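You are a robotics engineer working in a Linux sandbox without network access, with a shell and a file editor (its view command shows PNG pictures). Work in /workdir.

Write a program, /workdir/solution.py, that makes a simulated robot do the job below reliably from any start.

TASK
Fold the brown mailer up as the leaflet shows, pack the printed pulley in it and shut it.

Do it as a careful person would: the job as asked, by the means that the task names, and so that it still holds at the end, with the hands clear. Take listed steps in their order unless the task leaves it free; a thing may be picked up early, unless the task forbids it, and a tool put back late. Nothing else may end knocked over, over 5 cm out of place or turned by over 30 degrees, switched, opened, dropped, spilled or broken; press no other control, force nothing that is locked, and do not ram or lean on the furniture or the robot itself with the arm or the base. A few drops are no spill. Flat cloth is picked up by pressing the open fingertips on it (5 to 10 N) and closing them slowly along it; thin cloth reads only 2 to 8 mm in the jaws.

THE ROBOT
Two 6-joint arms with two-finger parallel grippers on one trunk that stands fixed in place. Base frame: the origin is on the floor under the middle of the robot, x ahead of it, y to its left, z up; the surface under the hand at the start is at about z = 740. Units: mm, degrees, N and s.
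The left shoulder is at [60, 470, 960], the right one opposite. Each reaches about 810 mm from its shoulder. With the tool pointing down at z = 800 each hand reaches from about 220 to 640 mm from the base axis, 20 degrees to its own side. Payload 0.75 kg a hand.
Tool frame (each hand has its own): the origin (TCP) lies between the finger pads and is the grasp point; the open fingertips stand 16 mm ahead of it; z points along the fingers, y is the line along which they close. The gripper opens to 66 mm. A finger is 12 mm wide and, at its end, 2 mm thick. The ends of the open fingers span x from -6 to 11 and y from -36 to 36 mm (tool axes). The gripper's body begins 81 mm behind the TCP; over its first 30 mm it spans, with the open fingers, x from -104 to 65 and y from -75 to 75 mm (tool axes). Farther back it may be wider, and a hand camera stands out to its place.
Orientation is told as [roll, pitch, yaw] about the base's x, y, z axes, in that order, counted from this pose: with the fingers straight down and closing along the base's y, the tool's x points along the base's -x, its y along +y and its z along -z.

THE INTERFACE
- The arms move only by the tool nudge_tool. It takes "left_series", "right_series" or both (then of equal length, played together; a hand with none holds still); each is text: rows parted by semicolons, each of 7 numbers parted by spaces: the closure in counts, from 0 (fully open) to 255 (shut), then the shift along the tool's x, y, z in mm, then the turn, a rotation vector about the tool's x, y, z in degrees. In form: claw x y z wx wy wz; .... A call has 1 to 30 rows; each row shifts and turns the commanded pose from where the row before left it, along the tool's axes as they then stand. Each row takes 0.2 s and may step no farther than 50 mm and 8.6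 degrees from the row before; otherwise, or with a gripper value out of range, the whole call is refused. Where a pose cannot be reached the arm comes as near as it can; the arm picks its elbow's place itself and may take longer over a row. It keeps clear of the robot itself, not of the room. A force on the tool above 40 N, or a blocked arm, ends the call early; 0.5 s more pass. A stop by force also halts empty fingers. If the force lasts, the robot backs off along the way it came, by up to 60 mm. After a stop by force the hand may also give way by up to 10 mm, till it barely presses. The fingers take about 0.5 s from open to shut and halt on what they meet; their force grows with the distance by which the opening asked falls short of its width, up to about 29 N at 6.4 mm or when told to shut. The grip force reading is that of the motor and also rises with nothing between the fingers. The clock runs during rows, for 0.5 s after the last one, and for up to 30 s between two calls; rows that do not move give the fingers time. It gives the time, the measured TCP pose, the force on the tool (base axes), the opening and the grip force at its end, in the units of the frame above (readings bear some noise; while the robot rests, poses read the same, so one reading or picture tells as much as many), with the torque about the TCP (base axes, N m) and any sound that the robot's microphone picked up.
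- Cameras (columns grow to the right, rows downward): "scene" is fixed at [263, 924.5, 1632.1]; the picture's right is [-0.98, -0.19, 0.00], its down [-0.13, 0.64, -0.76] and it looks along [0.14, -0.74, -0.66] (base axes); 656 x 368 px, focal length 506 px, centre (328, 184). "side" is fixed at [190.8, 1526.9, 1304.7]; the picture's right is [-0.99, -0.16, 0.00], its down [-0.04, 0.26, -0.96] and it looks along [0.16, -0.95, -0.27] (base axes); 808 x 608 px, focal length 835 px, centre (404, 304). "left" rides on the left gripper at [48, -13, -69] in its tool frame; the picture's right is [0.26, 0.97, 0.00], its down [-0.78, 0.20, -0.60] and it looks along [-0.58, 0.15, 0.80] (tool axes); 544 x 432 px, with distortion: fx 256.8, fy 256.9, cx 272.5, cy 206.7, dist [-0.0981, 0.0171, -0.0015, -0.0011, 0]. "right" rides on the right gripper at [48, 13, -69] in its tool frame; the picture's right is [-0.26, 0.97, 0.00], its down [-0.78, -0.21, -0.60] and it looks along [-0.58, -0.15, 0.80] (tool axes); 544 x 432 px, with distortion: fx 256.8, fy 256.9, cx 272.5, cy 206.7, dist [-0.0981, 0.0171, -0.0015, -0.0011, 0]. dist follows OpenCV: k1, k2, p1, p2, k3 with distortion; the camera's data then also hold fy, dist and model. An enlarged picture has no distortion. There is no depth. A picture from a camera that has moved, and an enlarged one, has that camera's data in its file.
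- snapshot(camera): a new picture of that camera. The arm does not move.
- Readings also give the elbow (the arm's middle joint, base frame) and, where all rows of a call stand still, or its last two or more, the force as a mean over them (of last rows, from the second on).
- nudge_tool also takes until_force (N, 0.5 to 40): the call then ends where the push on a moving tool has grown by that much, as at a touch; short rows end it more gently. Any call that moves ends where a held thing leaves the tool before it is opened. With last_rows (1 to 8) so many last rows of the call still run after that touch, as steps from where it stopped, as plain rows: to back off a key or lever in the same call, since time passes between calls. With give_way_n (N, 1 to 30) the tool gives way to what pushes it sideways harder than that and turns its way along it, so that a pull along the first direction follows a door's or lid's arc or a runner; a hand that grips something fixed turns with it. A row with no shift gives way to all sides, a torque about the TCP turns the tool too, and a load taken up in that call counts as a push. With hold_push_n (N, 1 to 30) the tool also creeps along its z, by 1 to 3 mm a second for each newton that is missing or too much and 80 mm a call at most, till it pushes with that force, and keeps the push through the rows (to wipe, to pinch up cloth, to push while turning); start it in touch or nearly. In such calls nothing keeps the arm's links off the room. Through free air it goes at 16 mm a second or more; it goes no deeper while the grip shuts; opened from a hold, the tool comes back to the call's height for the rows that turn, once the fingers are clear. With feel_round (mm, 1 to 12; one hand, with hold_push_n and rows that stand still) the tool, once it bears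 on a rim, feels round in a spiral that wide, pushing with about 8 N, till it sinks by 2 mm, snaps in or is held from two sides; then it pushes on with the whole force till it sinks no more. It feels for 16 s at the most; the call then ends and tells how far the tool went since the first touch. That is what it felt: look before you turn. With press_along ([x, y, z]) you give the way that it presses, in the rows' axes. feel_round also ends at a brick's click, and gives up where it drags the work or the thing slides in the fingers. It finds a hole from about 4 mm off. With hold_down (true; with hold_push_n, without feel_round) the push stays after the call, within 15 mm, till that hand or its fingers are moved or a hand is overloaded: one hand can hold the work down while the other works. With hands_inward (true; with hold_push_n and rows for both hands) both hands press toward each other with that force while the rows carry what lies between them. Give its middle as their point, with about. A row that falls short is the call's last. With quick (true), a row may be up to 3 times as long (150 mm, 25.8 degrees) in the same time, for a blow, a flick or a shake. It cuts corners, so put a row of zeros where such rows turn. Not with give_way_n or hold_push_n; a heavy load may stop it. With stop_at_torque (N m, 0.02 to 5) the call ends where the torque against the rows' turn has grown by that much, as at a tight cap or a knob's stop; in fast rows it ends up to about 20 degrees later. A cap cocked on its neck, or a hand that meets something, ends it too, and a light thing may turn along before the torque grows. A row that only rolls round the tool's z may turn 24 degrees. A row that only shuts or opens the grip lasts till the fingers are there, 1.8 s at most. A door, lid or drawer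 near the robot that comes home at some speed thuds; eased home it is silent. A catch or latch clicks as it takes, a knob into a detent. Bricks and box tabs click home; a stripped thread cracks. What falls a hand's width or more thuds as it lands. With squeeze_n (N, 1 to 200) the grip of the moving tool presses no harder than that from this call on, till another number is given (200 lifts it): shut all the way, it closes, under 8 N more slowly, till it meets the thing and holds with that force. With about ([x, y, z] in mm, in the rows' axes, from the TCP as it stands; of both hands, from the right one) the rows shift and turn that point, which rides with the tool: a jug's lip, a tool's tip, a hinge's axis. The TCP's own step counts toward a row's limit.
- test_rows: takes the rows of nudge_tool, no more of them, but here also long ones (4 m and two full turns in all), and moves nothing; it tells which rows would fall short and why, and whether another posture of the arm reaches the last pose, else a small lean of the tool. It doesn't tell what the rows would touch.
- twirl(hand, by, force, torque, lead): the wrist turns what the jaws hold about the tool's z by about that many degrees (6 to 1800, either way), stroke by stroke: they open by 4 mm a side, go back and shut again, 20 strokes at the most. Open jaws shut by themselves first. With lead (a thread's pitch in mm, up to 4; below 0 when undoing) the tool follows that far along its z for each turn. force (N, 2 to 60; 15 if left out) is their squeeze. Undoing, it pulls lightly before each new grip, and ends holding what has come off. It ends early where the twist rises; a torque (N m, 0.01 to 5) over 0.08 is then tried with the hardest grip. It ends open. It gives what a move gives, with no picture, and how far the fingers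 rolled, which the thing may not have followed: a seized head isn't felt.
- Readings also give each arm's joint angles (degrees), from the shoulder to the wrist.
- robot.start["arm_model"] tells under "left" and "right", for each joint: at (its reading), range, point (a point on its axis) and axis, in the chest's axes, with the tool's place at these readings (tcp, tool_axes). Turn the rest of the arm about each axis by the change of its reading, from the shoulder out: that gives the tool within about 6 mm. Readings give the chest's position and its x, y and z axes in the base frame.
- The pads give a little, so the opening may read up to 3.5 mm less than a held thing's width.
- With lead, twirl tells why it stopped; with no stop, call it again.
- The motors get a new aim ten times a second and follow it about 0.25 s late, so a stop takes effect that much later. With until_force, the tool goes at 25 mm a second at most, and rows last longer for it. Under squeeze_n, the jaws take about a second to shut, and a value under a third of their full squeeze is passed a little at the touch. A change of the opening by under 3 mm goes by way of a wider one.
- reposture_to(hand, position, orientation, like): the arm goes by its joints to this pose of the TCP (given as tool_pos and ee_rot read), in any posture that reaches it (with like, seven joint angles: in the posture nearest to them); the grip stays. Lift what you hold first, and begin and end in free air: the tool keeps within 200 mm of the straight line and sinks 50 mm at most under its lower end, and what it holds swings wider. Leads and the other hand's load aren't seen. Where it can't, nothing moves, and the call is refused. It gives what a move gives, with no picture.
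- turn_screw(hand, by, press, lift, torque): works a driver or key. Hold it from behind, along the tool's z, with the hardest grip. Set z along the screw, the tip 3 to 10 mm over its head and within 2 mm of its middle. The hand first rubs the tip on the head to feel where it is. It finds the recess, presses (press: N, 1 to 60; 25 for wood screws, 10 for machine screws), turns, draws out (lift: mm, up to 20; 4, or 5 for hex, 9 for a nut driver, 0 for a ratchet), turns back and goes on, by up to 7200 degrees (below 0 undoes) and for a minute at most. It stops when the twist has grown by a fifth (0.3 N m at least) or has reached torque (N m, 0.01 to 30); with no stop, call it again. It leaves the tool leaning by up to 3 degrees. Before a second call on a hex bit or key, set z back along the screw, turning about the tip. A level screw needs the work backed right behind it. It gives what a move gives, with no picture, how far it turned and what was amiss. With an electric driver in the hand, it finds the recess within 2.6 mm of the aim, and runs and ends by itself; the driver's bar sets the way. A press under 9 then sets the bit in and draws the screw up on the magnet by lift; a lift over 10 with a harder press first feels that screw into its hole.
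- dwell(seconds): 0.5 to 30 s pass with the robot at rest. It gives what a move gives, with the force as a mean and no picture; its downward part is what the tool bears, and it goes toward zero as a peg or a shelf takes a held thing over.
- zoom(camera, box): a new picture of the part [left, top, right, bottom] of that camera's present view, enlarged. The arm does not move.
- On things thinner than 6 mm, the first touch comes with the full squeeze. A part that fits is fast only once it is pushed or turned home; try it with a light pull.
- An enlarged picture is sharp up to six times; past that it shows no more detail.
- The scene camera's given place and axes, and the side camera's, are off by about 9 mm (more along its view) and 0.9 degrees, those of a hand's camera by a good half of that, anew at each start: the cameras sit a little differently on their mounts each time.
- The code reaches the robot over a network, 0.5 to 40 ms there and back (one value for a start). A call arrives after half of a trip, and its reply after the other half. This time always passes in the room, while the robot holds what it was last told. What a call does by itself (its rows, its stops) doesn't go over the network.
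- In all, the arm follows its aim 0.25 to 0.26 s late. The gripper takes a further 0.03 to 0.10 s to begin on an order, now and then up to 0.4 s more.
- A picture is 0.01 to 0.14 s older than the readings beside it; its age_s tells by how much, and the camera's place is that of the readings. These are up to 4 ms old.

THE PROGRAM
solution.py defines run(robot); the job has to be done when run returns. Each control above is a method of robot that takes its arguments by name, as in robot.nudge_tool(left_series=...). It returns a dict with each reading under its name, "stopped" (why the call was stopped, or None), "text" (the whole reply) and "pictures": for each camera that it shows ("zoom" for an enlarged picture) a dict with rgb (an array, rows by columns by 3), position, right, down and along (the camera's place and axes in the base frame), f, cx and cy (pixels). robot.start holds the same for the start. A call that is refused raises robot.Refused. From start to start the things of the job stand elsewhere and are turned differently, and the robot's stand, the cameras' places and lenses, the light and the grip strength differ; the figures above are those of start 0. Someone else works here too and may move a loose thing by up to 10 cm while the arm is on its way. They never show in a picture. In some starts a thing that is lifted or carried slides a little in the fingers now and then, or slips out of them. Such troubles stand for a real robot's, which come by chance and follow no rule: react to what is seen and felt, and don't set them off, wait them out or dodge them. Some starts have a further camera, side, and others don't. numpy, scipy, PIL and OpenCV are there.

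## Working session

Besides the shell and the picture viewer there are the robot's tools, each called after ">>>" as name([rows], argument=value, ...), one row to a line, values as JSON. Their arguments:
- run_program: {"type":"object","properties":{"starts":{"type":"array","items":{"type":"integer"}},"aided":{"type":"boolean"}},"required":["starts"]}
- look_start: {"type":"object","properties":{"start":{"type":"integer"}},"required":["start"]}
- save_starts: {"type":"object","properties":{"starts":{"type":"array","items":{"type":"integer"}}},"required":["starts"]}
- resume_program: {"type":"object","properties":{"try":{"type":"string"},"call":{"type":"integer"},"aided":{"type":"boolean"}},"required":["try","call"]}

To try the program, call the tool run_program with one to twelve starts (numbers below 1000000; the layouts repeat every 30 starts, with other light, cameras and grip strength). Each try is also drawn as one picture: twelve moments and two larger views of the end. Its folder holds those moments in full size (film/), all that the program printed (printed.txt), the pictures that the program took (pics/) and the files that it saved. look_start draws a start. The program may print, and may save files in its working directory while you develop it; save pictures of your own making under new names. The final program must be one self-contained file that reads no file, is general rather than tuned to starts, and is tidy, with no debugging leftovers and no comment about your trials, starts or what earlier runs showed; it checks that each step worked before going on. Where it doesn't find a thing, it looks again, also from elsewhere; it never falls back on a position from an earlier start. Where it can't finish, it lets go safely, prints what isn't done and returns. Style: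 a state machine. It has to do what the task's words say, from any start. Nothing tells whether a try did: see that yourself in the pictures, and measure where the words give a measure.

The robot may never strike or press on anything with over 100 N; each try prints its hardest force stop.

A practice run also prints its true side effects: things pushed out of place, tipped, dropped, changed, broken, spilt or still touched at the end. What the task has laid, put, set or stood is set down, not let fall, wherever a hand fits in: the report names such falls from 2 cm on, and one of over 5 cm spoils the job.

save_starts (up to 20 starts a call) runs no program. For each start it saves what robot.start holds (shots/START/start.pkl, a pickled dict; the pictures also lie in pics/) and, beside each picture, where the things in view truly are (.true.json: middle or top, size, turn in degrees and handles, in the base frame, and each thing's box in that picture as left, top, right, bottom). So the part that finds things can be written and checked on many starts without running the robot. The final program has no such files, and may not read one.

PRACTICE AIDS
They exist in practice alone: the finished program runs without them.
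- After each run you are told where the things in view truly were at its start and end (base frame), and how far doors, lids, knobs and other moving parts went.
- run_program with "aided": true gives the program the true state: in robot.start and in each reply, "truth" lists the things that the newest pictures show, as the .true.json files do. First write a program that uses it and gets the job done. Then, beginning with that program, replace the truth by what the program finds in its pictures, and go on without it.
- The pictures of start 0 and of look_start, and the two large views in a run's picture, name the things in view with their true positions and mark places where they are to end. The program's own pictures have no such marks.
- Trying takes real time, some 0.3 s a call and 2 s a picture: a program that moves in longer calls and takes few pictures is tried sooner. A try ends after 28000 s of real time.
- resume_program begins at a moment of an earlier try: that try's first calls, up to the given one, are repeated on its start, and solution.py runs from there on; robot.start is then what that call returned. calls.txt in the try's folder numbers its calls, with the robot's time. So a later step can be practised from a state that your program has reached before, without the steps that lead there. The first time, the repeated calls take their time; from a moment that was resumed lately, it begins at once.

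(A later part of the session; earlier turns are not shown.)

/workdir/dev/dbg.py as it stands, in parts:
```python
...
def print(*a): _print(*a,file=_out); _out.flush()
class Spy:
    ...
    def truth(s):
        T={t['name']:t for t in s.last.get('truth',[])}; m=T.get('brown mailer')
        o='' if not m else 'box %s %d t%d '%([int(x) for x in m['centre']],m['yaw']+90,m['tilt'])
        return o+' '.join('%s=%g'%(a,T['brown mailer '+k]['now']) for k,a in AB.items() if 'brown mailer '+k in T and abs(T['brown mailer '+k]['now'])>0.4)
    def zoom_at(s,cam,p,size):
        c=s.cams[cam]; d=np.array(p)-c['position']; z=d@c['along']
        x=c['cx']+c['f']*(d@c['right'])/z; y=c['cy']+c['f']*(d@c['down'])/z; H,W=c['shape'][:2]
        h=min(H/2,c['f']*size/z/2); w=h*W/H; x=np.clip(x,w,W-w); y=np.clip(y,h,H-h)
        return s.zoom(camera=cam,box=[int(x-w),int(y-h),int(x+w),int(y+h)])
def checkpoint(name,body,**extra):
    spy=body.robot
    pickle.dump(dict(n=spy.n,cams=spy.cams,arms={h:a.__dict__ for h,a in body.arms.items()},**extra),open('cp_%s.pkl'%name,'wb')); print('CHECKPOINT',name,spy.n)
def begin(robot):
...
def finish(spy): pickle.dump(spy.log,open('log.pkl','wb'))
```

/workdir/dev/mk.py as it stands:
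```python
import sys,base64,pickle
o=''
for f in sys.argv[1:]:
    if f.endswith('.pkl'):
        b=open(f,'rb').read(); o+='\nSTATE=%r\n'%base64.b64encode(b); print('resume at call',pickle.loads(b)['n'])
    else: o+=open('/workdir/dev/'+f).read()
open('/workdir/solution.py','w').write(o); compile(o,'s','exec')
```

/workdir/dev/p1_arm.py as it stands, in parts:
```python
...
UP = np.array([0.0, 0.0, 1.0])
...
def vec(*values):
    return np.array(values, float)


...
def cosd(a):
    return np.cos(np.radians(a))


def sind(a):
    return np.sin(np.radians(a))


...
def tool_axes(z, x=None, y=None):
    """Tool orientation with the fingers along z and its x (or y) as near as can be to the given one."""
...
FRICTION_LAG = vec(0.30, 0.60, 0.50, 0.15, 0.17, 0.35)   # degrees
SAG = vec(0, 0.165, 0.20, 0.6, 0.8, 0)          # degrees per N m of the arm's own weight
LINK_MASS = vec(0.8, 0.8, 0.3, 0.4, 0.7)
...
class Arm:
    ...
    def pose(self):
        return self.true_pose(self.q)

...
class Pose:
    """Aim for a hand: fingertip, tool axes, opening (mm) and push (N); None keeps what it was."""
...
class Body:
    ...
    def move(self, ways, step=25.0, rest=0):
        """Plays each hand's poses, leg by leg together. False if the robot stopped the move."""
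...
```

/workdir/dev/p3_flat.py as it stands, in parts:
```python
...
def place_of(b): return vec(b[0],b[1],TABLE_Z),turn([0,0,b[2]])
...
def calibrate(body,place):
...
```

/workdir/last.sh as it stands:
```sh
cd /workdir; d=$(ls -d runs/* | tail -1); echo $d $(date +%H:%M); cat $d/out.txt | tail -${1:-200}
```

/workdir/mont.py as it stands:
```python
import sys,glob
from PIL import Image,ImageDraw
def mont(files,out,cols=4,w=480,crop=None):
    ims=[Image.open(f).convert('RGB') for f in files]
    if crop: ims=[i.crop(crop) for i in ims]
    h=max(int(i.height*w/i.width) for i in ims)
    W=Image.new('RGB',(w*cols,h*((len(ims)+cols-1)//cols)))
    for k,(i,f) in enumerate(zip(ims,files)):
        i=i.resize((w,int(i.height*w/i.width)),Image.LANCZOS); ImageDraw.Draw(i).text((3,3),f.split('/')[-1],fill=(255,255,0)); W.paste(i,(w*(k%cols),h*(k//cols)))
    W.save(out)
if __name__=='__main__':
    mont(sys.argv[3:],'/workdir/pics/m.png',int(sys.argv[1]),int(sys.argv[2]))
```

```bash
sh /workdir/last.sh
```

```text
runs/006_start9 14:45
mount [ 50.9 -15.9 -71.7] 66.0
left 195 track [ 1.5 -3.6  4.8] [ 0.2 -0.3 -0.5 -0.1 -0.3  0.2]
mount [ 44.   14.4 -62.2] 63.0
right 188 track [2.8 1.2 5.6] [-0.1 -0.4 -0.4 -0.2 -0.  -0.3]
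[331.1   0.3  -0. ] 0.3467294602113234
left 190 track [ 2.8 -1.3  3.1] [ 0.  -0.1 -0.3 -0.1 -0.4 -0.1]
right 182 track [3.2 1.2 5.6] [-0.1 -0.4 -0.2  0.3 -0.3 -0.2]
[330.6   0.7  -0. ] 0.42536401718648664
left 167 track [ 2.4 -2.9  5.8] [ 0.  -0.5 -0.4 -0.   0.1  0.2]
right 163 track [1.  4.1 4.6] [ 0.3 -0.3 -0.6 -0.1  0.2  0.1]
[333.3   1.4  -0.4] 0.4034177370198935
left 149 track [ 2.6 -1.   3.4] [-0.2 -0.2 -0.4 -0.6  0.3  0.4]
right 123 track [2.3 1.7 3.8] [-0.1 -0.3 -0.2  0.3  0.1 -0.7]
[333.3   1.4  -0.3] 0.4268843074316614
left 136 track [ 3.4 -3.   5.7] [ 0.1 -0.4 -0.3 -0.7 -0.4  0.5]
right 126 track [3.2 2.4 5.5] [-0.1 -0.4 -0.4  0.1  0.1 -0. ]
[330.9   1.1  -0.2] 0.5295524485648049
left 58 track [ 1.1 -1.8  2.6] [ 0.1 -0.2 -0.2 -0.1 -0.   0. ]
right 50 track [1.5 1.8 3.4] [-0.1 -0.3 -0.1  0.2 -0.2 -0.3]
[330.2   1.2  -0.2] 0.5509541578112012
[ 0.1 -0.2 -0.2 -0.   0.2  2.2 -0.3  4.1 -0.1 -0.1  0.  -0.  -0.   0.  -0.  -0.2 -0.3  0. ]
[-0.2 -0.1 -0.   1.8 -0.6  4.   0.3 -4.1  0.2 -0.1 -0.3 -0.  -0.   0.1 -0.1 -0.1 -0.2 -0. ]
CHECKPOINT cal 20
 22 L [  2.3 209.4   8.6] [-1.9  0.9  3.1] R [  4.  -16.9  11.4] [-2.6 -2.7  2.3] box [330, -1, 741] 0 t0 
 23 L [  3.  209.1   8.8] [-1.5  2.3  3.3] R [  1.6 -19.    4.9] [0.8 1.7 9.3] box [330, -1, 741] 0 t0 
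CHECKPOINT hold 23
4 24 L [  2.4 208.3   6.6] [-1.2  1.5  2.3] R [  1.6 -19.    4.9] [0.9 1.7 9.2] box [330, -1, 741] 0 t0 
2 25 L [  1.9 208.6   3.9] [-2.4  0.4  3.2] R [  1.6 -19.    4.9] [ 1.   1.  10.4] box [330, -1, 741] 0 t0 
1 26 L [  2.2 208.5   3.6] [-3.2  1.5  2.6] R [  1.6 -19.    4.9] [0.4 1.3 9.3] box [330, -1, 741] 0 t0 
0 27 L [  2.3 208.2   2.9] [-1.5  0.7  2.4] R [  2.4 -19.5   4.9] [1.4 1.3 9.9] box [330, -1, 741] 0 t0 
-1 28 L [  2.4 208.2   2.4] [-3.1  2.7  5.8] R [  2.9 -18.9   5.4] [0.7 0.9 9.6] box [330, -1, 741] 0 t0 
206 29 L [  3.4 204.3   4.2] [-0.4  0.7 -2.3] R [  2.5 -19.    5.3] [ 0.1 -1.4  9.5] box [330, -1, 741] 0 t0 
202 30 L [  2.  200.3   4.4] [-1.6  1.9  0.4] R [  2.5 -19.    5.3] [-0.3  0.1  9.5] box [330, -1, 741] 0 t0 
198 31 L [  2.5 199.6   4. ] [-5.2  7.6  7.7] R [  2.1 -19.1   5.3] [ 0.1 -0.3 10.6] box [330, -1, 741] 0 t0 
194 32 L [  2.9 199.3   3.7] [-6.6 10.7 11. ] R [  2.6 -19.7   5.2] [ 0.6 -1.8 11.1] box [330, -2, 741] 0 t0 
5 34 L [  3.6 198.6  10.9] [ 1.9  5.4 -3.8] R [  2.2 -19.8   5.1] [-0.5 -1.7 12.1] box [330, -2, 741] -1 t0 lo=1.1 lt=2.4 li=2.3
15 35 L [  3.4 194.4  29.6] [ 1.8  3.6 -2.8] R [  2.2 -19.8   5.1] [-0.9 -1.4 12.9] box [330, -2, 741] -1 t0 lo=5.9 lt=7.8 li=7.3
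25 36 L [  3.2 186.3  46.9] [-2.   5.  -2.7] R [  3.  -20.3   5.1] [-1.3 -1.2 11.1] box [330, -2, 741] -1 t0 lo=10.1 lt=13.9 li=13.3
35 37 L [  1.7 172.8  65.2] [-0.9  0.7 -2.5] R [  2.2 -19.8   5.1] [-0.9 -1.3 12. ] box [330, -2, 741] -1 t0 lo=0.7 lt=0.8 li=-1.1
45 38 L [  2.  160.9  78.6] [ 0.1  0.7 -3. ] R [  2.2 -19.8   5.1] [-0.1 -2.2 12.8] box [330, -2, 741] -1 t0 lo=0.7 lt=0.8 li=-1.1
55 39 L [  2.  146.4  91.3] [ 0.7 -0.5 -2.9] R [  2.2 -19.8   5.1] [-0.3 -1.1 11.6] box [330, -2, 741] -1 t0 lo=0.7 lt=0.8 li=-1.1
65 40 L [  1.7 130.9 100.3] [ 0.3  1.6 -3.4] R [  2.2 -19.8   5.1] [-0.1 -0.1 12.1] box [330, -2, 741] -1 t0 lo=0.7 lt=0.8 li=-1.1
75 41 L [  2.4 113.7 106.4] [-2.8  2.5  1.6] R [  2.2 -19.8   5.1] [-0.7 -1.2 12.5] box [330, -2, 741] -1 t0 lo=0.7 lt=0.8 li=-1.1
85 42 L [  3.1  95.8 109.4] [-3.2  1.9  1.2] R [  2.2 -19.8   5.1] [-0.5 -1.8 11.1] box [330, -2, 741] -1 t0 lo=0.7 lt=0.8 li=-1.1
95 43 L [  2.2  76.3 109.6] [-3.4  3.4  1.9] R [  2.2 -19.8   5.1] [-0.4 -1.4 11.3] box [330, -2, 741] -1 t0 lo=0.7 lt=0.8 li=-1.1
```

```bash
cd /workdir; python3 mont.py 2 800 runs/006_start9/pics/*zoom.png
```

```text
(no output)
```

View /workdir/pics/m.png

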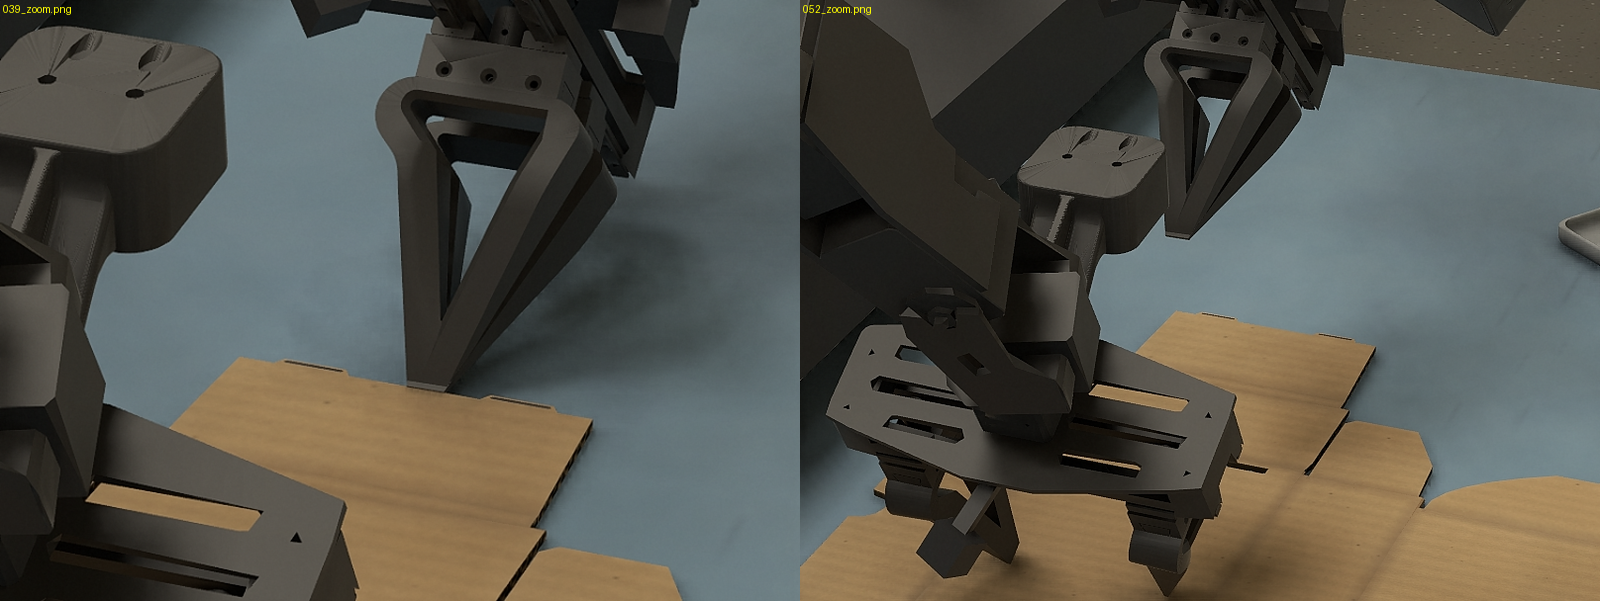

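```bash
cd /workdir/dev; sed -i 's/^SAG = vec(0, 0.165, 0.20, 0.6, 0.8, 0) /SAG = vec(0, 0.125, 0.125, 0.6, 0.8, 0)/' p1_arm.py; cat >> dbg.py <<'E'
def setup(robot):
    global body,spy,S,pb,Rb,L,R,place
    body,spy,S=begin(robot); L,R=body.arms['left'],body.arms['right']
    if S: place=S['place']; pb,Rb=place_of(place)
def W(*p): return pb+Rb@vec(*p)
def rep(t=''): print(t,'#%d'%spy.n,'L',Rb.T@(L.pose[0]-pb),L.force,'R',Rb.T@(R.pose[0]-pb),R.force,spy.truth())
def mv(step=25,rest=0,**k): return body.move(k,step,rest)
def fing(p,rot,side,op=66,**k): return Pose(p-rot@vec(0,side*op/2,0),rot,op,**k)
def run(robot):
    setup(robot)
    try: exp()
    except Exception:
        import traceback; print(traceback.format_exc())
    finally: finish(spy)
E
cat > e5.py <<'E'
def exp():
    Rl=Rb@tool_axes([0,-sind(55),-cosd(55)],x=[-1,0,0])
    F=lambda v,z: fing(W(0,v,z),Rl,1)
    mv(left=[F(215,30),F(210,8)])
    for z in (3,1.5,0.5,-.5): mv(left=F(210,z),step=2); rep(z)
    for v in (206,202,198,194,190,185): mv(left=F(v,0),step=2); rep(v)
    spy.zoom_at('side',W(0,180,20),150)
    for a,r in ((5,98),(15,95),(25,90),(35,83),(45,75),(55,68),(65,60),(75,50),(90,45),(105,45)): mv(left=F(88+r*cosd(a),1+r*sind(a)),step=4); rep(a)
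    spy.zoom_at('side',W(0,100,50),250)
    mv(left=F(220,20),step=10); rep('rel'); spy.dwell(seconds=5); rep('5s'); spy.dwell(seconds=20); rep('25s')
    spy.zoom_at('side',W(0,100,50),250)
E
cat > x.sh <<'E'
cd /workdir/dev; python3 mk.py p1_arm.py p2_cal.py p3_flat.py dbg.py "$@"
E
sh x.sh e5.py ../runs/006_start9/cp_hold.pkl
```

```text
resume at call 23
```

>>> resume_program(try="006_start9", call=23, aided=true)

```text
start 9: the program ran to its end; ended at 83 s after 27 calls; force stops 0; side effects: po box is still touched; picture: runs/007_start9/film.png
truly, at the start (base frame, mm): brown mailer middle [330.0, -1.0, 741.0], turned -90.0 degrees; printed pulley middle [509.0, 341.0, 756.0], turned -36.0 degrees; brown mailer inside top [334.0, -1.0, 743.0], turned -90.0 degrees; order tray middle [509.0, 341.0, 745.0], turned -36.0 degrees; brown mailer left inner wall middle [331.0, 174.0, 741.0], turned to 0.0 degrees (shut 90.0, open 0.0); brown mailer left wall top middle [331.0, 144.0, 741.0], turned to 0.0 degrees (shut 90.0, open 0.0); brown mailer left back ear middle [410.0, 107.0, 741.0], turned to 0.0 degrees (shut 90.0, open 0.0); brown mailer right front ear middle [251.0, -109.0, 741.0], turned to -0.0 degrees (shut 90.0, open 0.0); brown mailer front wall middle [250.0, 0.0, 741.0], turned to 0.0 degrees (shut 90.0, open 0.0); brown mailer right outer wall middle [330.0, -116.0, 741.0], turned to -0.0 degrees (shut 90.0, open 0.0); brown mailer left outer wall middle [331.0, 114.0, 741.0], turned to -0.0 degrees (shut 90.0, open 0.0); brown mailer right wall top middle [330.0, -146.0, 741.0], turned to 0.0 degrees (shut 90.0, open 0.0); brown mailer left lid wing middle [491.0, 95.0, 741.0], turned to 0.0 degrees (shut 90.0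, open 0.0); brown mailer right inner wall middle [329.0, -175.0, 741.0], turned to 0.0 degrees (shut 90.0, open 0.0); brown mailer right back ear middle [409.0, -109.0, 741.0], turned to 0.0 degrees (shut 90.0, open 0.0); brown mailer back wall middle [411.0, -1.0, 741.0], turned to -0.0 degrees (shut 90.0, open 0.0)
truly, at the end (base frame, mm): brown mailer middle [331.0, -4.0, 741.0], turned -90.0 degrees; printed pulley middle [509.0, 341.0, 756.0], turned -36.0 degrees; brown mailer inside top [335.0, -4.0, 743.0], turned -90.0 degrees; brown mailer left inner wall middle [332.0, 165.0, 757.0], turned to 37.7 degrees (shut 90.0, open 0.0); brown mailer back wall middle [412.0, -5.0, 742.0], turned to 0.0 degrees (shut 90.0, open 0.0); brown mailer front wall middle [251.0, -3.0, 742.0], turned to 0.2 degrees (shut 90.0, open 0.0); brown mailer left wall top middle [332.0, 141.0, 742.0], turned to -1.2 degrees (shut 90.0, open 0.0); brown mailer right outer wall middle [330.0, -119.0, 742.0], turned to 0.1 degrees (shut 90.0, open 0.0); brown mailer left outer wall middle [332.0, 111.0, 742.0], turned to 0.3 degrees (shut 90.0, open 0.0); brown mailer right back ear middle [409.0, -113.0, 742.0], turned to 0.1 degrees (shut 90.0, open 0.0); brown mailer right front ear middle [251.0, -112.0, 742.0], turned to 0.1 degrees (shut 90.0, open 0.0); brown mailer right wall top middle [330.0, -149.0, 742.0], turned to -0.0 degrees (shut 90.0, open 0.0); brown mailer left front ear middle [253.0, 105.0, 742.0], turned to -0.0 degrees (shut 90.0, open 0.0); brown mailer left back ear middle [411.0, 104.0, 742.0], turned to 0.2 degrees (shut 90.0, open 0.0); brown mailer right inner wall middle [330.0, -178.0, 742.0], turned to -0.0 degrees (shut 90.0, open 0.0); brown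 mailer lid middle [490.0, -5.0, 742.0], turned to -0.0 degrees (shut 90.0, open 0.0)
truly, parts that move: brown mailer left inner wall turns from 90 (shut) to 0 (open) degrees: 0 at the start, 0 to 94.6 on the way, 37.7 at the end; brown mailer left wall top turns from 90 (shut) to 0 (open) degrees: 0 at the start, -1.3 to 12.2 on the way, -1.2 at the end; brown mailer left back ear turns from 90 (shut) to 0 (open) degrees: 0 at the start, 0 to 0.2 on the way, 0.2 at the end; brown mailer right front ear turns from 90 (shut) to 0 (open) degrees: -0 at the start, -0 to 0.1 on the way, 0.1 at the end; brown mailer front wall turns from 90 (shut) to 0 (open) degrees: 0 at the start, 0 to 0.2 on the way, 0.2 at the end; brown mailer right outer wall turns from 90 (shut) to 0 (open) degrees: -0 at the start, -0 to 0.1 on the way, 0.1 at the end; brown mailer left outer wall turns from 90 (shut) to 0 (open) degrees: -0 at the start, -0.1 to 4 on the way, 0.3 at the end; brown mailer right wall top turns from 90 (shut) to 0 (open) degrees: 0 at the start, 0 to 0 on the way, -0 at the end
```

```bash
sh /workdir/last.sh; cd /workdir; python3 mont.py 3 600 $(ls -d runs/* | tail -1)/pics/*zoom.png
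```

```text
runs/007_start9 14:47
3 #25 L [  0.3 190.7  30.7] [-2.2  0.8  3.3] R [  2.1 -19.1   5.3] [-0.9  0.  10.8] box [330, -1, 741] 0 t0 
1.5 #26 L [  0.8 190.3  30.7] [-2.7  2.6  4.1] R [  2.1 -19.1   5.3] [-0.9 -0.9 10.2] box [330, -1, 741] 0 t0 
0.5 #27 L [  0.6 190.2  30.4] [-3.3  4.2  7.4] R [  2.1 -19.1   5.3] [-1.3  0.3  9.7] box [330, -1, 741] 0 t0 
-0.5 #28 L [  0.8 190.3  30.5] [-3.   5.9  9.9] R [  2.1 -19.1   5.3] [-0.5  0.5 10.9] box [330, -1, 741] 0 t0 
206 #29 L [  2.  189.5  30.3] [-5.6  8.8 10.6] R [  2.1 -19.1   5.3] [ 0.  -1.1 10.6] box [330, -1, 741] 0 t0 
202 #30 L [  3.6 188.4  29.9] [-4.7 10.5 11.4] R [  2.1 -19.1   5.3] [-0.9  0.1 11.2] box [330, -1, 741] 0 t0 
198 #31 L [  5.6 185.6  30.1] [-5.3 12.7 13.8] R [  2.1 -19.1   5.3] [-0.7  0.7 11. ] box [330, -1, 741] 0 t0 
194 #32 L [  7.8 182.3  30.3] [-4.1 10.8 12.8] R [  2.1 -19.1   5.3] [-0.9  0.2 11.3] box [330, -1, 741] 0 t0 
190 #33 L [  8.5 180.8  30.2] [-5.7 15.7 15.3] R [  2.1 -19.1   5.3] [-0.7 -0.3 11.3] box [330, -1, 741] 0 t0 
185 #34 L [  8.4 180.3  29.5] [-7.8 19.5 17.8] R [  2.2 -19.8   5.1] [-0.7 -1.8 12.8] box [330, -2, 741] 0 t0 
5 #36 L [  8.7 179.3  33.6] [ 3.3  6.9 -4.4] R [  2.2 -19.8   5.1] [-1.7 -3.4 13.7] box [330, -2, 741] 0 t0 lo=0.9 lt=1 li=0.8
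15 #37 L [  8.7 175.3  50.1] [ 2.6 11.  -1.8] R [  3.1 -20.4   5. ] [-1.8 -2.5 14.8] box [330, -2, 741] 0 t0 lt=10.5 li=11.1
25 #38 L [  9.1 160.   70.1] [-2.   9.3  3.8] R [  3.2 -21.3   4.8] [-0.8 -2.6 14.4] box [331, -4, 741] 0 t0 lt=12.2 li=36.1
35 #39 L [  8.8 141.5  81.1] [ 1.5  3.1 -0.3] R [  3.2 -21.3   4.8] [-1.3 -3.7 13.7] box [331, -4, 741] 0 t0 lt=9.5 li=63.6
45 #40 L [  4.4 124.1  85.2] [ 0.4  3.2 -1. ] R [  3.2 -21.3   4.8] [-1.2 -2.6 14.4] box [331, -4, 741] 0 t0 lo=1.3 lt=10.3 li=82.1
55 #41 L [  2.7 110.4  85.5] [-2.4  4.2  2.2] R [  3.2 -21.3   4.8] [-0.1 -3.  14. ] box [331, -4, 741] 0 t0 lo=4 lt=10.1 li=94.6
65 #42 L [-0.5 94.1 84. ] [-3.4  2.3  0.7] R [  3.2 -21.8   4.4] [-1.1 -1.1 13.6] box [331, -4, 741] 0 t0 li=61.8
75 #43 L [-0.1 81.5 77.7] [-1.5  2.4  2. ] R [  3.2 -21.8   4.4] [-0.6 -2.5 13.1] box [331, -4, 741] 0 t0 li=50.4
90 #44 L [-1.5 68.1 74.3] [-2.3  3.1  0.9] R [  3.2 -21.8   4.4] [-1.7 -2.7 14.1] box [331, -4, 741] 0 t0 li=50.4
105 #45 L [-1.5 57.6 72.9] [-2.8  3.2  1.9] R [  3.2 -21.8   4.4] [ 0.4 -2.7 13.6] box [331, -4, 741] 0 t0 li=50.4
rel #47 L [ -2.4 202.   47. ] [ 0.9 -0.4  1.5] R [  3.1 -21.7   4.4] [-0.4 -2.8 13.2] box [331, -4, 741] 0 t0 lt=-1.3 li=37.7
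5s #48 L [ -2.4 202.   47. ] [ 0.9 -0.4  1.5] R [  3.1 -21.7   4.4] [-0.4 -2.8 13.2] box [331, -4, 741] 0 t0 lt=-1.3 li=37.7
25s #49 L [ -2.4 202.   47. ] [ 0.9 -0.4  1.5] R [  3.1 -21.7   4.4] [-0.4 -2.8 13.2] box [331, -4, 741] 0 t0 lt=-1.2 li=37.7
```

```bash
cd /workdir/dev; sed -i 's/^    finally: finish(spy)$/    finally: checkpoint("end",body,place=place); finish(spy)/' dbg.py; cat > e5.py <<'E'
def exp():
    Rl=Rb@tool_axes([0,-sind(45),-cosd(45)],x=[-1,0,0])
    F=lambda v,z: Pose(W(0,v,z),Rl,0)
    mv(left=[F(206,1.5),F(201,1.5),F(196,1.5)],step=2); rep()
    mv(left=[F(192,10),F(184,22),F(172,32),F(160,36)],step=3); rep()
    mv(left=[F(160,60),F(220,60)],step=10); rep('rel')
    for A in (90,90,110,130,150,170):
        mv(left=[F(215,15)]+[F(146+36*cosd(a)+3*sind(a),1.4+36*sind(a)-3*cosd(a)) for a in range(30,A+1,10)],step=8); rep(A)
        mv(left=[F(146+36*cosd(a)+3*sind(a),1.4+36*sind(a)-3*cosd(a)) for a in range(A,29,-20)]+[F(215,15)],step=12); rep('rel')
    spy.dwell(seconds=10); rep('10s')
    A=170
    mv(left=[F(146+36*cosd(a)+3*sind(a),1.4+36*sind(a)-3*cosd(a)) for a in range(30,A+1,10)],step=8); rep(A)
    spy.dwell(seconds=10); rep('10s')
    spy.zoom_at('side',W(0,100,50),250)
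    mv(left=[F(146+36*cosd(a)+3*sind(a),1.4+36*sind(a)-3*cosd(a)) for a in range(A,29,-20)]+[F(215,15)],step=12); rep('rel')
    spy.zoom_at('side',W(0,100,50),250)
E
sh x.sh e5.py ../runs/006_start9/cp_hold.pkl
```

```text
resume at call 23
```

>>> resume_program(try="006_start9", call=23, aided=true)

```text
start 9: the program ran to its end; ended at 111 s after 21 calls; force stops 0; side effects: po box is still touched; picture: runs/008_start9/film.png
truly, at the start (base frame, mm): brown mailer middle [330.0, -1.0, 741.0], turned -90.0 degrees; printed pulley middle [509.0, 341.0, 756.0], turned -36.0 degrees; brown mailer inside top [334.0, -1.0, 743.0], turned -90.0 degrees; order tray middle [509.0, 341.0, 745.0], turned -36.0 degrees; brown mailer left inner wall middle [331.0, 174.0, 741.0], turned to 0.0 degrees (shut 90.0, open 0.0); brown mailer left wall top middle [331.0, 144.0, 741.0], turned to 0.0 degrees (shut 90.0, open 0.0); brown mailer left back ear middle [410.0, 107.0, 741.0], turned to 0.0 degrees (shut 90.0, open 0.0); brown mailer right front ear middle [251.0, -109.0, 741.0], turned to -0.0 degrees (shut 90.0, open 0.0); brown mailer front wall middle [250.0, 0.0, 741.0], turned to 0.0 degrees (shut 90.0, open 0.0); brown mailer right outer wall middle [330.0, -116.0, 741.0], turned to -0.0 degrees (shut 90.0, open 0.0); brown mailer left outer wall middle [331.0, 114.0, 741.0], turned to -0.0 degrees (shut 90.0, open 0.0); brown mailer right wall top middle [330.0, -146.0, 741.0], turned to 0.0 degrees (shut 90.0, open 0.0); brown mailer left lid wing middle [491.0, 95.0, 741.0], turned to 0.0 degrees (shut 90.0, open 0.0); brown mailer right inner wall middle [329.0, -175.0, 741.0], turned to 0.0 degrees (shut 90.0, open 0.0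); brown mailer right back ear middle [409.0, -109.0, 741.0], turned to 0.0 degrees (shut 90.0, open 0.0); brown mailer back wall middle [411.0, -1.0, 741.0], turned to -0.0 degrees (shut 90.0, open 0.0)
truly, at the end (base frame, mm): brown mailer middle [341.0, -24.0, 741.0], turned -96.0 degrees; printed pulley middle [509.0, 341.0, 756.0], turned -36.0 degrees; brown mailer inside top [345.0, -25.0, 743.0], turned -96.0 degrees; brown mailer back wall middle [422.0, -33.0, 742.0], turned to 0.0 degrees (shut 90.0, open 0.0); brown mailer front wall middle [262.0, -16.0, 742.0], turned to 0.3 degrees (shut 90.0, open 0.0); brown mailer left inner wall middle [360.0, 140.0, 772.0], turned to 32.0 degrees (shut 90.0, open 0.0); brown mailer left wall top middle [357.0, 118.0, 753.0], turned to 1.4 degrees (shut 90.0, open 0.0); brown mailer right outer wall middle [329.0, -139.0, 742.0], turned to 0.7 degrees (shut 90.0, open 0.0); brown mailer left outer wall middle [354.0, 89.0, 747.0], turned to 11.4 degrees (shut 90.0, open 0.0); brown mailer right back ear middle [408.0, -141.0, 742.0], turned to 0.1 degrees (shut 90.0, open 0.0); brown mailer right front ear middle [251.0, -123.0, 742.0], turned to 0.1 degrees (shut 90.0, open 0.0); brown mailer right wall top middle [325.0, -168.0, 742.0], turned to -0.0 degrees (shut 90.0, open 0.0); brown mailer left back ear middle [432.0, 75.0, 742.0], turned to 0.2 degrees (shut 90.0, open 0.0); brown mailer left front ear middle [275.0, 92.0, 742.0], turned to 0.1 degrees (shut 90.0, open 0.0); brown mailer lid middle [500.0, -42.0, 742.0], turned to -0.0 degrees (shut 90.0, open 0.0); brown mailer right inner wall middle [322.0, -197.0, 742.0], turned to -0.0 degrees (shut 90.0, open 0.0)
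truly, parts that move: brown mailer left inner wall turns from 90 (shut) to 0 (open) degrees: 0 at the start, 0 to 60.7 on the way, 32 at the end; brown mailer left wall top turns from 90 (shut) to 0 (open) degrees: 0 at the start, 0 to 10.8 on the way, 1.4 at the end; brown mailer left back ear turns from 90 (shut) to 0 (open) degrees: 0 at the start, 0 to 0.3 on the way, 0.2 at the end; brown mailer right front ear turns from 90 (shut) to 0 (open) degrees: -0 at the start, -0 to 0.1 on the way, 0.1 at the end; brown mailer front wall turns from 90 (shut) to 0 (open) degrees: 0 at the start, 0 to 0.3 on the way, 0.3 at the end; brown mailer right outer wall turns from 90 (shut) to 0 (open) degrees: -0 at the start, -0 to 0.8 on the way, 0.7 at the end; brown mailer left outer wall turns from 90 (shut) to 0 (open) degrees: -0 at the start, -0.2 to 26.7 on the way, 11.4 at the end; brown mailer right wall top turns from 90 (shut) to 0 (open) degrees: 0 at the start, 0 to 0 on the way, -0 at the end
```

```bash
sh /workdir/last.sh | sed 's/ R \[.*box/ box/'
```

```text
runs/008_start9 14:55
 #24 L [  4.7 202.1   2.9] [-4.7  9.6 10.2] box [330, -1, 741] 0 t0 
 #25 L [ 12.7 167.4  47.3] [-3.8 11.3 14.8] box [333, -8, 741] -2 t0 lt=1.3 li=60.7
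rel #26 L [ -1.2 220.5  61.2] [ 2.6 -1.5 -3.4] box [333, -8, 741] -2 t0 lt=0.5 li=28.1
90 #27 L [  2.8 151.7  37.5] [-2.3  4.2  0.6] box [333, -8, 741] -2 t0 lo=10.1 lt=8.9 li=53.7
rel #28 L [ -1.5 215.5  16.1] [ 2.5 -1.4 -3.2] box [333, -8, 741] -2 t0 lo=0.9 lt=1.3 li=28.7
90 #29 L [  1.1 152.1  37.2] [-1.9  4.  -0.2] box [333, -8, 741] -2 t0 lo=9.5 lt=8.8 li=53.4
rel #30 L [ -1.4 216.2  16. ] [ 1.7 -2.  -3.1] box [333, -7, 741] -2 t0 lo=0.9 lt=1.3 li=28.7
110 #31 L [  2.6 140.1  36.4] [-2.8  5.6  2.7] box [333, -7, 741] -2 t0 lo=26.2 lt=6.8 li=41.8
rel #32 L [ -0.2 214.7  16.5] [ 2.9 -1.7 -3.4] box [333, -7, 741] -2 t0 lo=9.2 lt=1.4 li=28.7
130 #33 L [  4.6 136.7  28.4] [-5.9 17.3  9.1] box [333, -8, 741] -2 t0 lo=26.7 lt=5.9 li=38.3
rel #34 L [  0.9 215.   17.1] [ 1.8 -2.8 -3. ] box [334, -8, 741] -2 t0 lo=11.1 lt=1.4 li=28.7
150 #35 L [ 11.7 134.   18.8] [-3.2 18.7  9.5] box [337, -13, 741] -3 t0 lo=18.6 lt=8 li=45.3
rel #36 L [ -0.9 215.   17.2] [ 2.5 -1.3 -3.8] box [337, -13, 741] -3 t0 lo=11.5 lt=1.4 li=28.7
170 #37 L [ 12.  130.    6.1] [-5.1 17.2  7.3] box [340, -21, 741] -5 t0 lo=6.4 lt=10.1 li=55.3 ro=0.8
rel #38 L [  0.3 215.5  16.6] [ 1.7 -1.2 -3.5] box [340, -21, 741] -5 t0 lo=11.6 lt=1.4 li=28.8 ro=0.7
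10s #39 L [  0.3 215.5  16.6] [ 1.7 -1.2 -3.5] box [340, -21, 741] -5 t0 lo=11.6 lt=1.4 li=28.7 ro=0.7
170 #40 L [  9.7 129.    3.7] [-4.6 17.1  5.6] box [341, -23, 741] -6 t0 lo=1.7 lt=10.8 li=60.3 ro=0.7
10s #41 L [  9.7 129.    3.7] [-4.6 17.1  5.6] box [341, -25, 741] -6 t0 lo=1.9 lt=10.8 li=60.1 ro=0.7
rel #43 L [  0.9 214.6  15.6] [ 2.7 -2.1 -3.7] box [341, -24, 741] -6 t0 lo=11.4 lt=1.4 li=32 ro=0.7
CHECKPOINT end 44
```

```bash
cd /workdir; python3 mont.py 2 600 runs/008_start9/pics/*zoom.png runs/007_start9/pics/*zoom.png
```

```text
(no output)
```

View /workdir/pics/m.png

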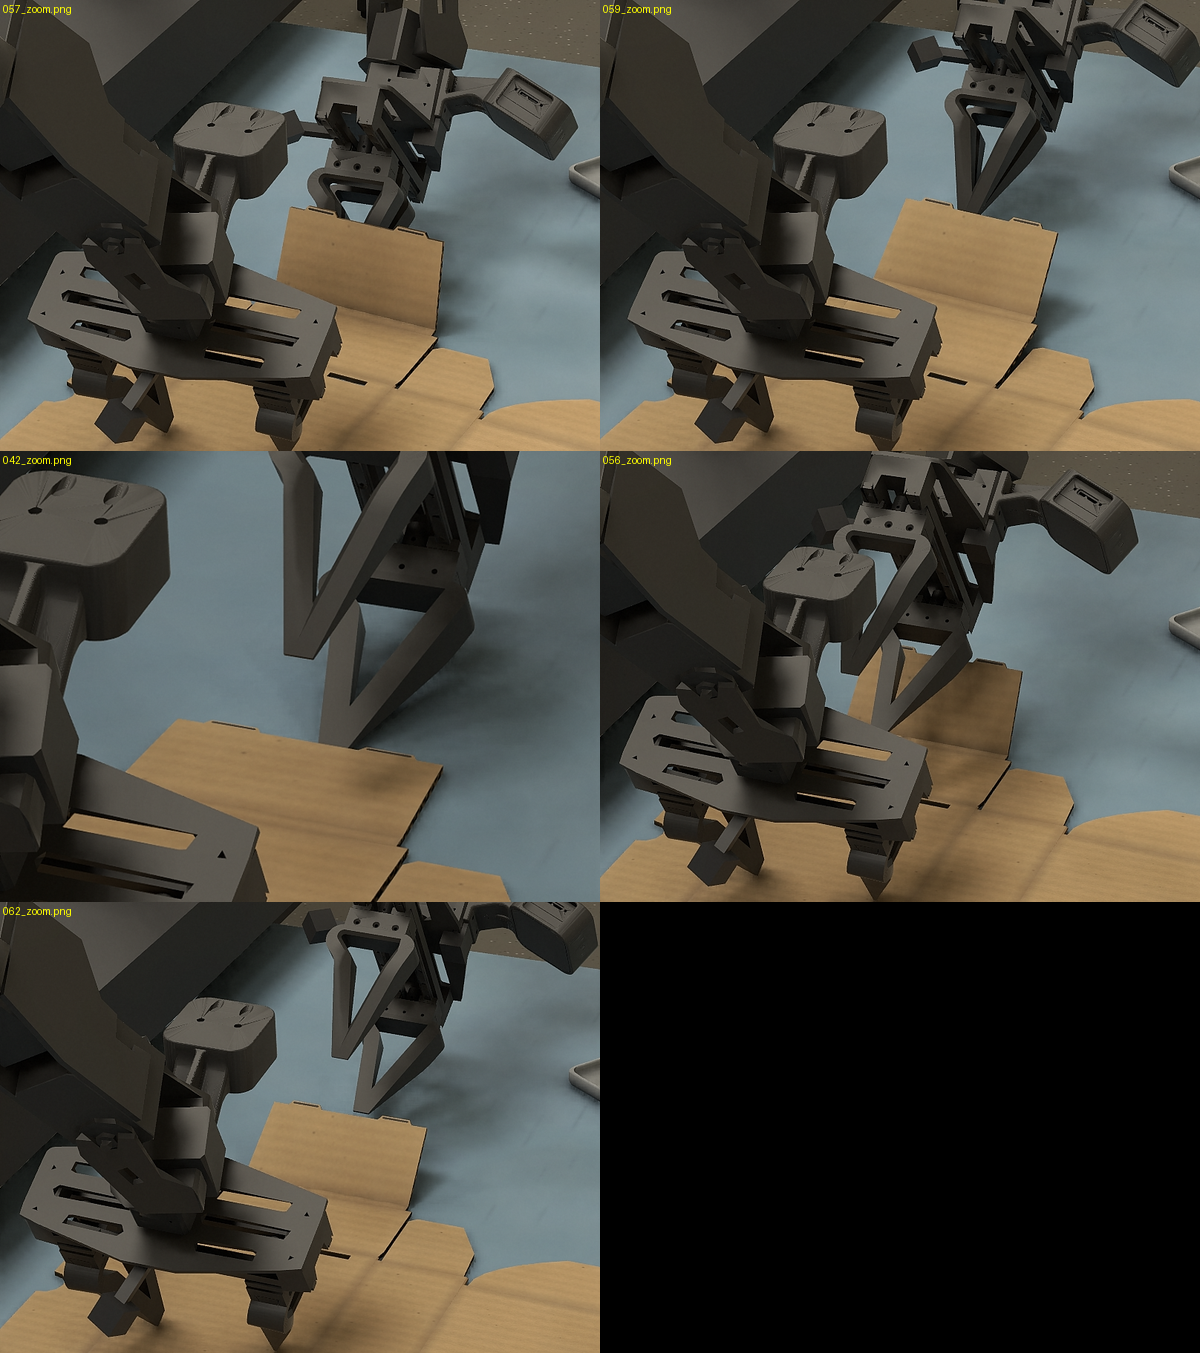

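```bash
cd /workdir/dev; cat >> dbg.py <<'E'
def lean(u,v): return vec(-np.tan(np.radians(u)),-np.tan(np.radians(v)),-1)
def cal():
    global place,pb,Rb
    m={t['name']:t for t in spy.start['truth']}['brown mailer']
    place=calibrate(body,vec(*m['centre'][:2],m['yaw']+90)); checkpoint('cal',body,place=place); pb,Rb=place_of(place)
E
cat > e5.py <<'E'
def exp():
    cal()
    Rl=Rb@tool_axes(lean(-5,35),x=[0,1,0]); Rr=Rb@tool_axes(lean(-35,-15),y=[1,0,0])
    mv(left=[Pose(W(65,55,40),Rl,66),Pose(W(65,55,12))],right=Pose(W(-116,-40,40),Rr,0))
    F=lambda u,z: Pose(W(u,-40,z))
    mv(left=[Pose(W(65,55,5)),Pose(push=-20*UP)],right=[F(-114,8),F(-114,2.5)],step=3); rep()
    checkpoint('hold',body,place=place)
    for u in(-110,-107,-104): mv(right=F(u,2.5),step=2); rep(u)
    arc=lambda r,a,o=0: F(-54-r*cosd(a)-o*sind(a),max(2.5,1.4+r*sind(a)-o*cosd(a)))
    for a in range(10,71,10): mv(right=arc(50,a),step=3); rep(a)
    mv(right=[arc(60,60),arc(62,30),arc(60,5)],step=8); rep('rel')
    for A in (90,110,130,150,170,180):
        mv(right=[arc(50,8),arc(44,20)]+[arc(40,a,3) for a in range(40,A+1,10)],step=8); rep(A)
        if A==180:
            spy.zoom_at('side',W(-50,0,50),250)
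        mv(right=[arc(41,a,3) for a in range(A,39,-20)]+[arc(55,8)],step=12); rep('rel')
    for t in (3,10,30):
        mv(right=[arc(50,8),arc(44,20)]+[arc(40,a,3) for a in range(40,A+1,10)],step=8); rep(A); spy.dwell(seconds=t)
        mv(right=[arc(41,a,3) for a in range(A,39,-20)]+[arc(55,8)],step=12); rep('rel %d'%t)
    spy.dwell(seconds=20); rep('20s')
    spy.zoom_at('side',W(-50,0,50),250)
E
sh x.sh e5.py
```

```text
(no output)
```

>>> run_program(starts=[1], aided=true)

```text
start 1: the program ran to its end; ended at 176 s after 57 calls; force stops 0; side effects: none; picture: runs/009_start1/film.png
truly, at the start (base frame, mm): brown mailer middle [393.0, 18.0, 741.0], turned -96.0 degrees; printed pulley middle [562.0, 301.0, 756.0], turned 72.0 degrees; brown mailer inside top [397.0, 17.0, 743.0], turned -96.0 degrees; brown mailer right front ear middle [304.0, -83.0, 741.0], turned to -0.0 degrees (shut 90.0, open 0.0); brown mailer right outer wall middle [382.0, -97.0, 741.0], turned to -0.0 degrees (shut 90.0, open 0.0); brown mailer right wall top middle [379.0, -127.0, 741.0], turned to 0.0 degrees (shut 90.0, open 0.0); brown mailer right inner wall middle [376.0, -156.0, 741.0], turned to 0.0 degrees (shut 90.0, open 0.0); brown mailer front wall middle [313.0, 25.0, 741.0], turned to 0.0 degrees (shut 90.0, open 0.0); brown mailer right back ear middle [461.0, -98.0, 741.0], turned to 0.0 degrees (shut 90.0, open 0.0); brown mailer back wall middle [473.0, 10.0, 741.0], turned to -0.0 degrees (shut 90.0, open 0.0); brown mailer left inner wall middle [410.0, 191.0, 741.0], turned to 0.0 degrees (shut 90.0, open 0.0); brown mailer left wall top middle [407.0, 162.0, 741.0], turned to 0.0 degrees (shut 90.0, open 0.0); brown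 mailer left front ear middle [325.0, 133.0, 741.0], turned to -0.0 degrees (shut 90.0, open 0.0); brown mailer left outer wall middle [404.0, 132.0, 741.0], turned to -0.0 degrees (shut 90.0, open 0.0); brown mailer right lid wing middle [543.0, -94.0, 741.0], turned to 0.0 degrees (shut 90.0, open 0.0); brown mailer lid middle [552.0, 2.0, 741.0], turned to -0.0 degrees (shut 90.0, open 0.0)
truly, at the end (base frame, mm): brown mailer middle [393.0, 18.0, 741.0], turned -96.0 degrees; printed pulley middle [562.0, 301.0, 756.0], turned 72.0 degrees; brown mailer inside top [397.0, 17.0, 743.0], turned -96.0 degrees; brown mailer left back ear middle [482.0, 118.0, 741.0], turned to 0.0 degrees (shut 90.0, open 0.0); brown mailer back wall middle [473.0, 10.0, 741.0], turned to -0.0 degrees (shut 90.0, open 0.0); brown mailer front wall middle [313.0, 25.0, 741.0], turned to 0.0 degrees (shut 90.0, open 0.0); brown mailer right front ear middle [304.0, -83.0, 741.0], turned to -0.0 degrees (shut 90.0, open 0.0); brown mailer left outer wall middle [404.0, 132.0, 741.0], turned to -0.0 degrees (shut 90.0, open 0.0); brown mailer left lid wing middle [562.0, 98.0, 741.0], turned to 0.0 degrees (shut 90.0, open 0.0); brown mailer left wall top middle [407.0, 162.0, 741.0], turned to 0.0 degrees (shut 90.0, open 0.0); brown mailer lid middle [552.0, 2.0, 741.0], turned to -0.0 degrees (shut 90.0, open 0.0); brown mailer right outer wall middle [382.0, -97.0, 741.0], turned to -0.0 degrees (shut 90.0, open 0.0); brown mailer left inner wall middle [410.0, 191.0, 741.0], turned to 0.0 degrees (shut 90.0, open 0.0); brown mailer right wall top middle [379.0, -127.0, 741.0], turned to 0.0 degrees (shut 90.0, open 0.0); brown mailer left front ear middle [325.0, 133.0, 741.0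], turned to -0.0 degrees (shut 90.0, open 0.0); brown mailer right inner wall middle [376.0, -156.0, 741.0], turned to 0.0 degrees (shut 90.0, open 0.0)
truly, parts that move: brown mailer right front ear turns from 90 (shut) to 0 (open) degrees: -0 at the start, -0 to -0 on the way, -0 at the end; brown mailer right outer wall turns from 90 (shut) to 0 (open) degrees: -0 at the start, -0 to -0 on the way, -0 at the end; brown mailer right wall top turns from 90 (shut) to 0 (open) degrees: 0 at the start, 0 to 0 on the way, 0 at the end; brown mailer right inner wall turns from 90 (shut) to 0 (open) degrees: 0 at the start, 0 to 0 on the way, 0 at the end; brown mailer front wall turns from 90 (shut) to 0 (open) degrees: 0 at the start, 0 to 0 on the way, 0 at the end; brown mailer right back ear turns from 90 (shut) to 0 (open) degrees: 0 at the start, 0 to 0 on the way, 0 at the end; brown mailer back wall turns from 90 (shut) to 0 (open) degrees: -0 at the start, -0 to -0 on the way, -0 at the end; brown mailer left inner wall turns from 90 (shut) to 0 (open) degrees: 0 at the start, 0 to 0 on the way, 0 at the end
```

```bash
sh /workdir/last.sh 46| sed 's/ L \[.* R / R /'
```

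```text
runs/009_start1 14:59
[397.4  18.9  -5.4] 0.37599026650948214
left 133 track [ 0.5 -0.3  1.6] [-0.1 -0.1 -0.2 -0.3  0.2  0.4]
right 123 track [-0.1  0.9  1.3] [ 0.  -0.  -0.2 -0.4  0.2  0.4]
[396.8  19.3  -5.3] 0.3840521507382413
left 126 track [ 1.1 -0.9  2.1] [ 0.  -0.1 -0.2 -0.1  0.   0. ]
right 128 track [1.5 0.4 2.1] [ 0.  -0.2 -0.  -0.6 -0.2  0.7]
[396.4  18.8  -5.4] 0.41440281189538486
left 46 track [0.4 0.1 0.2] [ 0.1  0.  -0.1 -0.7  0.1  0.6]
right 53 track [-0.1 -0.5 -0. ] [ 0.1 -0.1  0.1 -0.5 -0.1  0.5]
[396.   18.6  -5.4] 0.44135885787314766
[ 0.   0.1 -0.7 -0.   0.8 -4.8  0.6  2.6 -0.2 -0.1  0.2 -0.   0.   0.  -0.1  0.  -0.1 -0. ]
[ 1.3 -0.   0.2 -1.9 -2.9 -0.4 -0.6 -2.6 -0.1 -0.2 -0.2  0.  -0.   0.  -0.   0.   0.1  0. ]
CHECKPOINT cal 20
 #22 R [-99.6 -47.1  44.7] [ 2.8 -6.1  6. ] box [393, 18, 741] -6 t0 
CHECKPOINT hold 22
-110 #23 R [-99.8 -46.3  43.5] [ 2.2 -6.4  5.6] box [393, 18, 741] -6 t0 
-107 #24 R [-99.4 -45.4  42.6] [ 1.1 -4.8  4.4] box [393, 18, 741] -6 t0 
-104 #25 R [-99.4 -44.   41.8] [ 1.2 -3.2  3.7] box [393, 18, 741] -6 t0 
10 #26 R [-98.8 -48.8  45.7] [ 1.3  4.6 -4. ] box [393, 18, 741] -6 t0 
20 #27 R [-99.  -50.9  51.7] [ 1.3  2.  -3. ] box [393, 18, 741] -6 t0 
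30 #28 R [-97.3 -49.3  61.5] [ 1.7  3.1 -1.7] box [393, 18, 741] -6 t0 
40 #29 R [-90.9 -48.1  70. ] [-0.9 -0.3 -3.2] box [393, 18, 741] -6 t0 
50 #30 R [-84.1 -48.9  76.1] [-0.3  0.9 -2.9] box [393, 18, 741] -6 t0 
60 #31 R [-77.  -49.5  80.5] [ 0.3  0.2 -2.6] box [393, 18, 741] -6 t0 
70 #32 R [-70.1 -49.7  84.5] [-0.1 -0.9 -2.8] box [393, 18, 741] -6 t0 
rel #33 R [-107.1  -43.    55.5] [ 2.2 -2.9  7.9] box [393, 18, 741] -6 t0 
90 #34 R [-54.5 -53.7  79. ] [-2.  -2.8 -0.5] box [393, 18, 741] -6 t0 
rel #35 R [-104.5  -47.    52.8] [2.  0.8 4.9] box [393, 18, 741] -6 t0 
110 #36 R [-42.7 -54.1  77.9] [-1.2 -4.7  1. ] box [393, 18, 741] -6 t0 
rel #37 R [-104.1  -48.3   51.5] [ 2.6 -2.8  4.7] box [393, 18, 741] -6 t0 
130 #38 R [-29.6 -54.   72.5] [-2.4 -4.2  1.5] box [393, 18, 741] -6 t0 
rel #39 R [-104.4  -46.6   52.4] [2.  0.  4.4] box [393, 18, 741] -6 t0 
150 #40 R [-20.1 -55.2  62.9] [-2.1 -3.6  0.7] box [393, 18, 741] -6 t0 
rel #41 R [-104.8  -47.8   52.2] [ 1.6 -1.4  5. ] box [393, 18, 741] -6 t0 
170 #42 R [-15.1 -54.   48.4] [-2.5 -4.1  2.2] box [393, 18, 741] -6 t0 
rel #43 R [-105.6  -48.4   53.2] [ 1.6 -2.5  5.7] box [393, 18, 741] -6 t0 
180 #44 R [-15.3 -53.1  41.8] [-2.2 -3.6  1.5] box [393, 18, 741] -6 t0 
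rel #46 R [-105.7  -47.1   53.2] [1.8 0.4 4.4] box [393, 18, 741] -6 t0 
180 #47 R [-15.9 -53.7  42.5] [-2.2 -3.6  1.8] box [393, 18, 741] -6 t0 
rel 3 #49 R [-105.2  -47.2   53.8] [2.2 1.1 5.6] box [393, 18, 741] -6 t0 
180 #50 R [-15.  -54.3  42.4] [-1.8 -4.1  1.5] box [393, 18, 741] -6 t0 
rel 10 #52 R [-105.6  -47.9   53.3] [2.5 0.2 5.7] box [393, 18, 741] -6 t0 
180 #53 R [-17.  -53.9  43.4] [-3.1 -4.1  1.3] box [393, 18, 741] -6 t0 
rel 30 #55 R [-105.6  -47.9   53.3] [ 2.7 -0.3  5.3] box [393, 18, 741] -6 t0 
20s #56 R [-105.6  -47.9   53.3] [ 2.7 -0.3  5.3] box [393, 18, 741] -6 t0 
CHECKPOINT end 57
```

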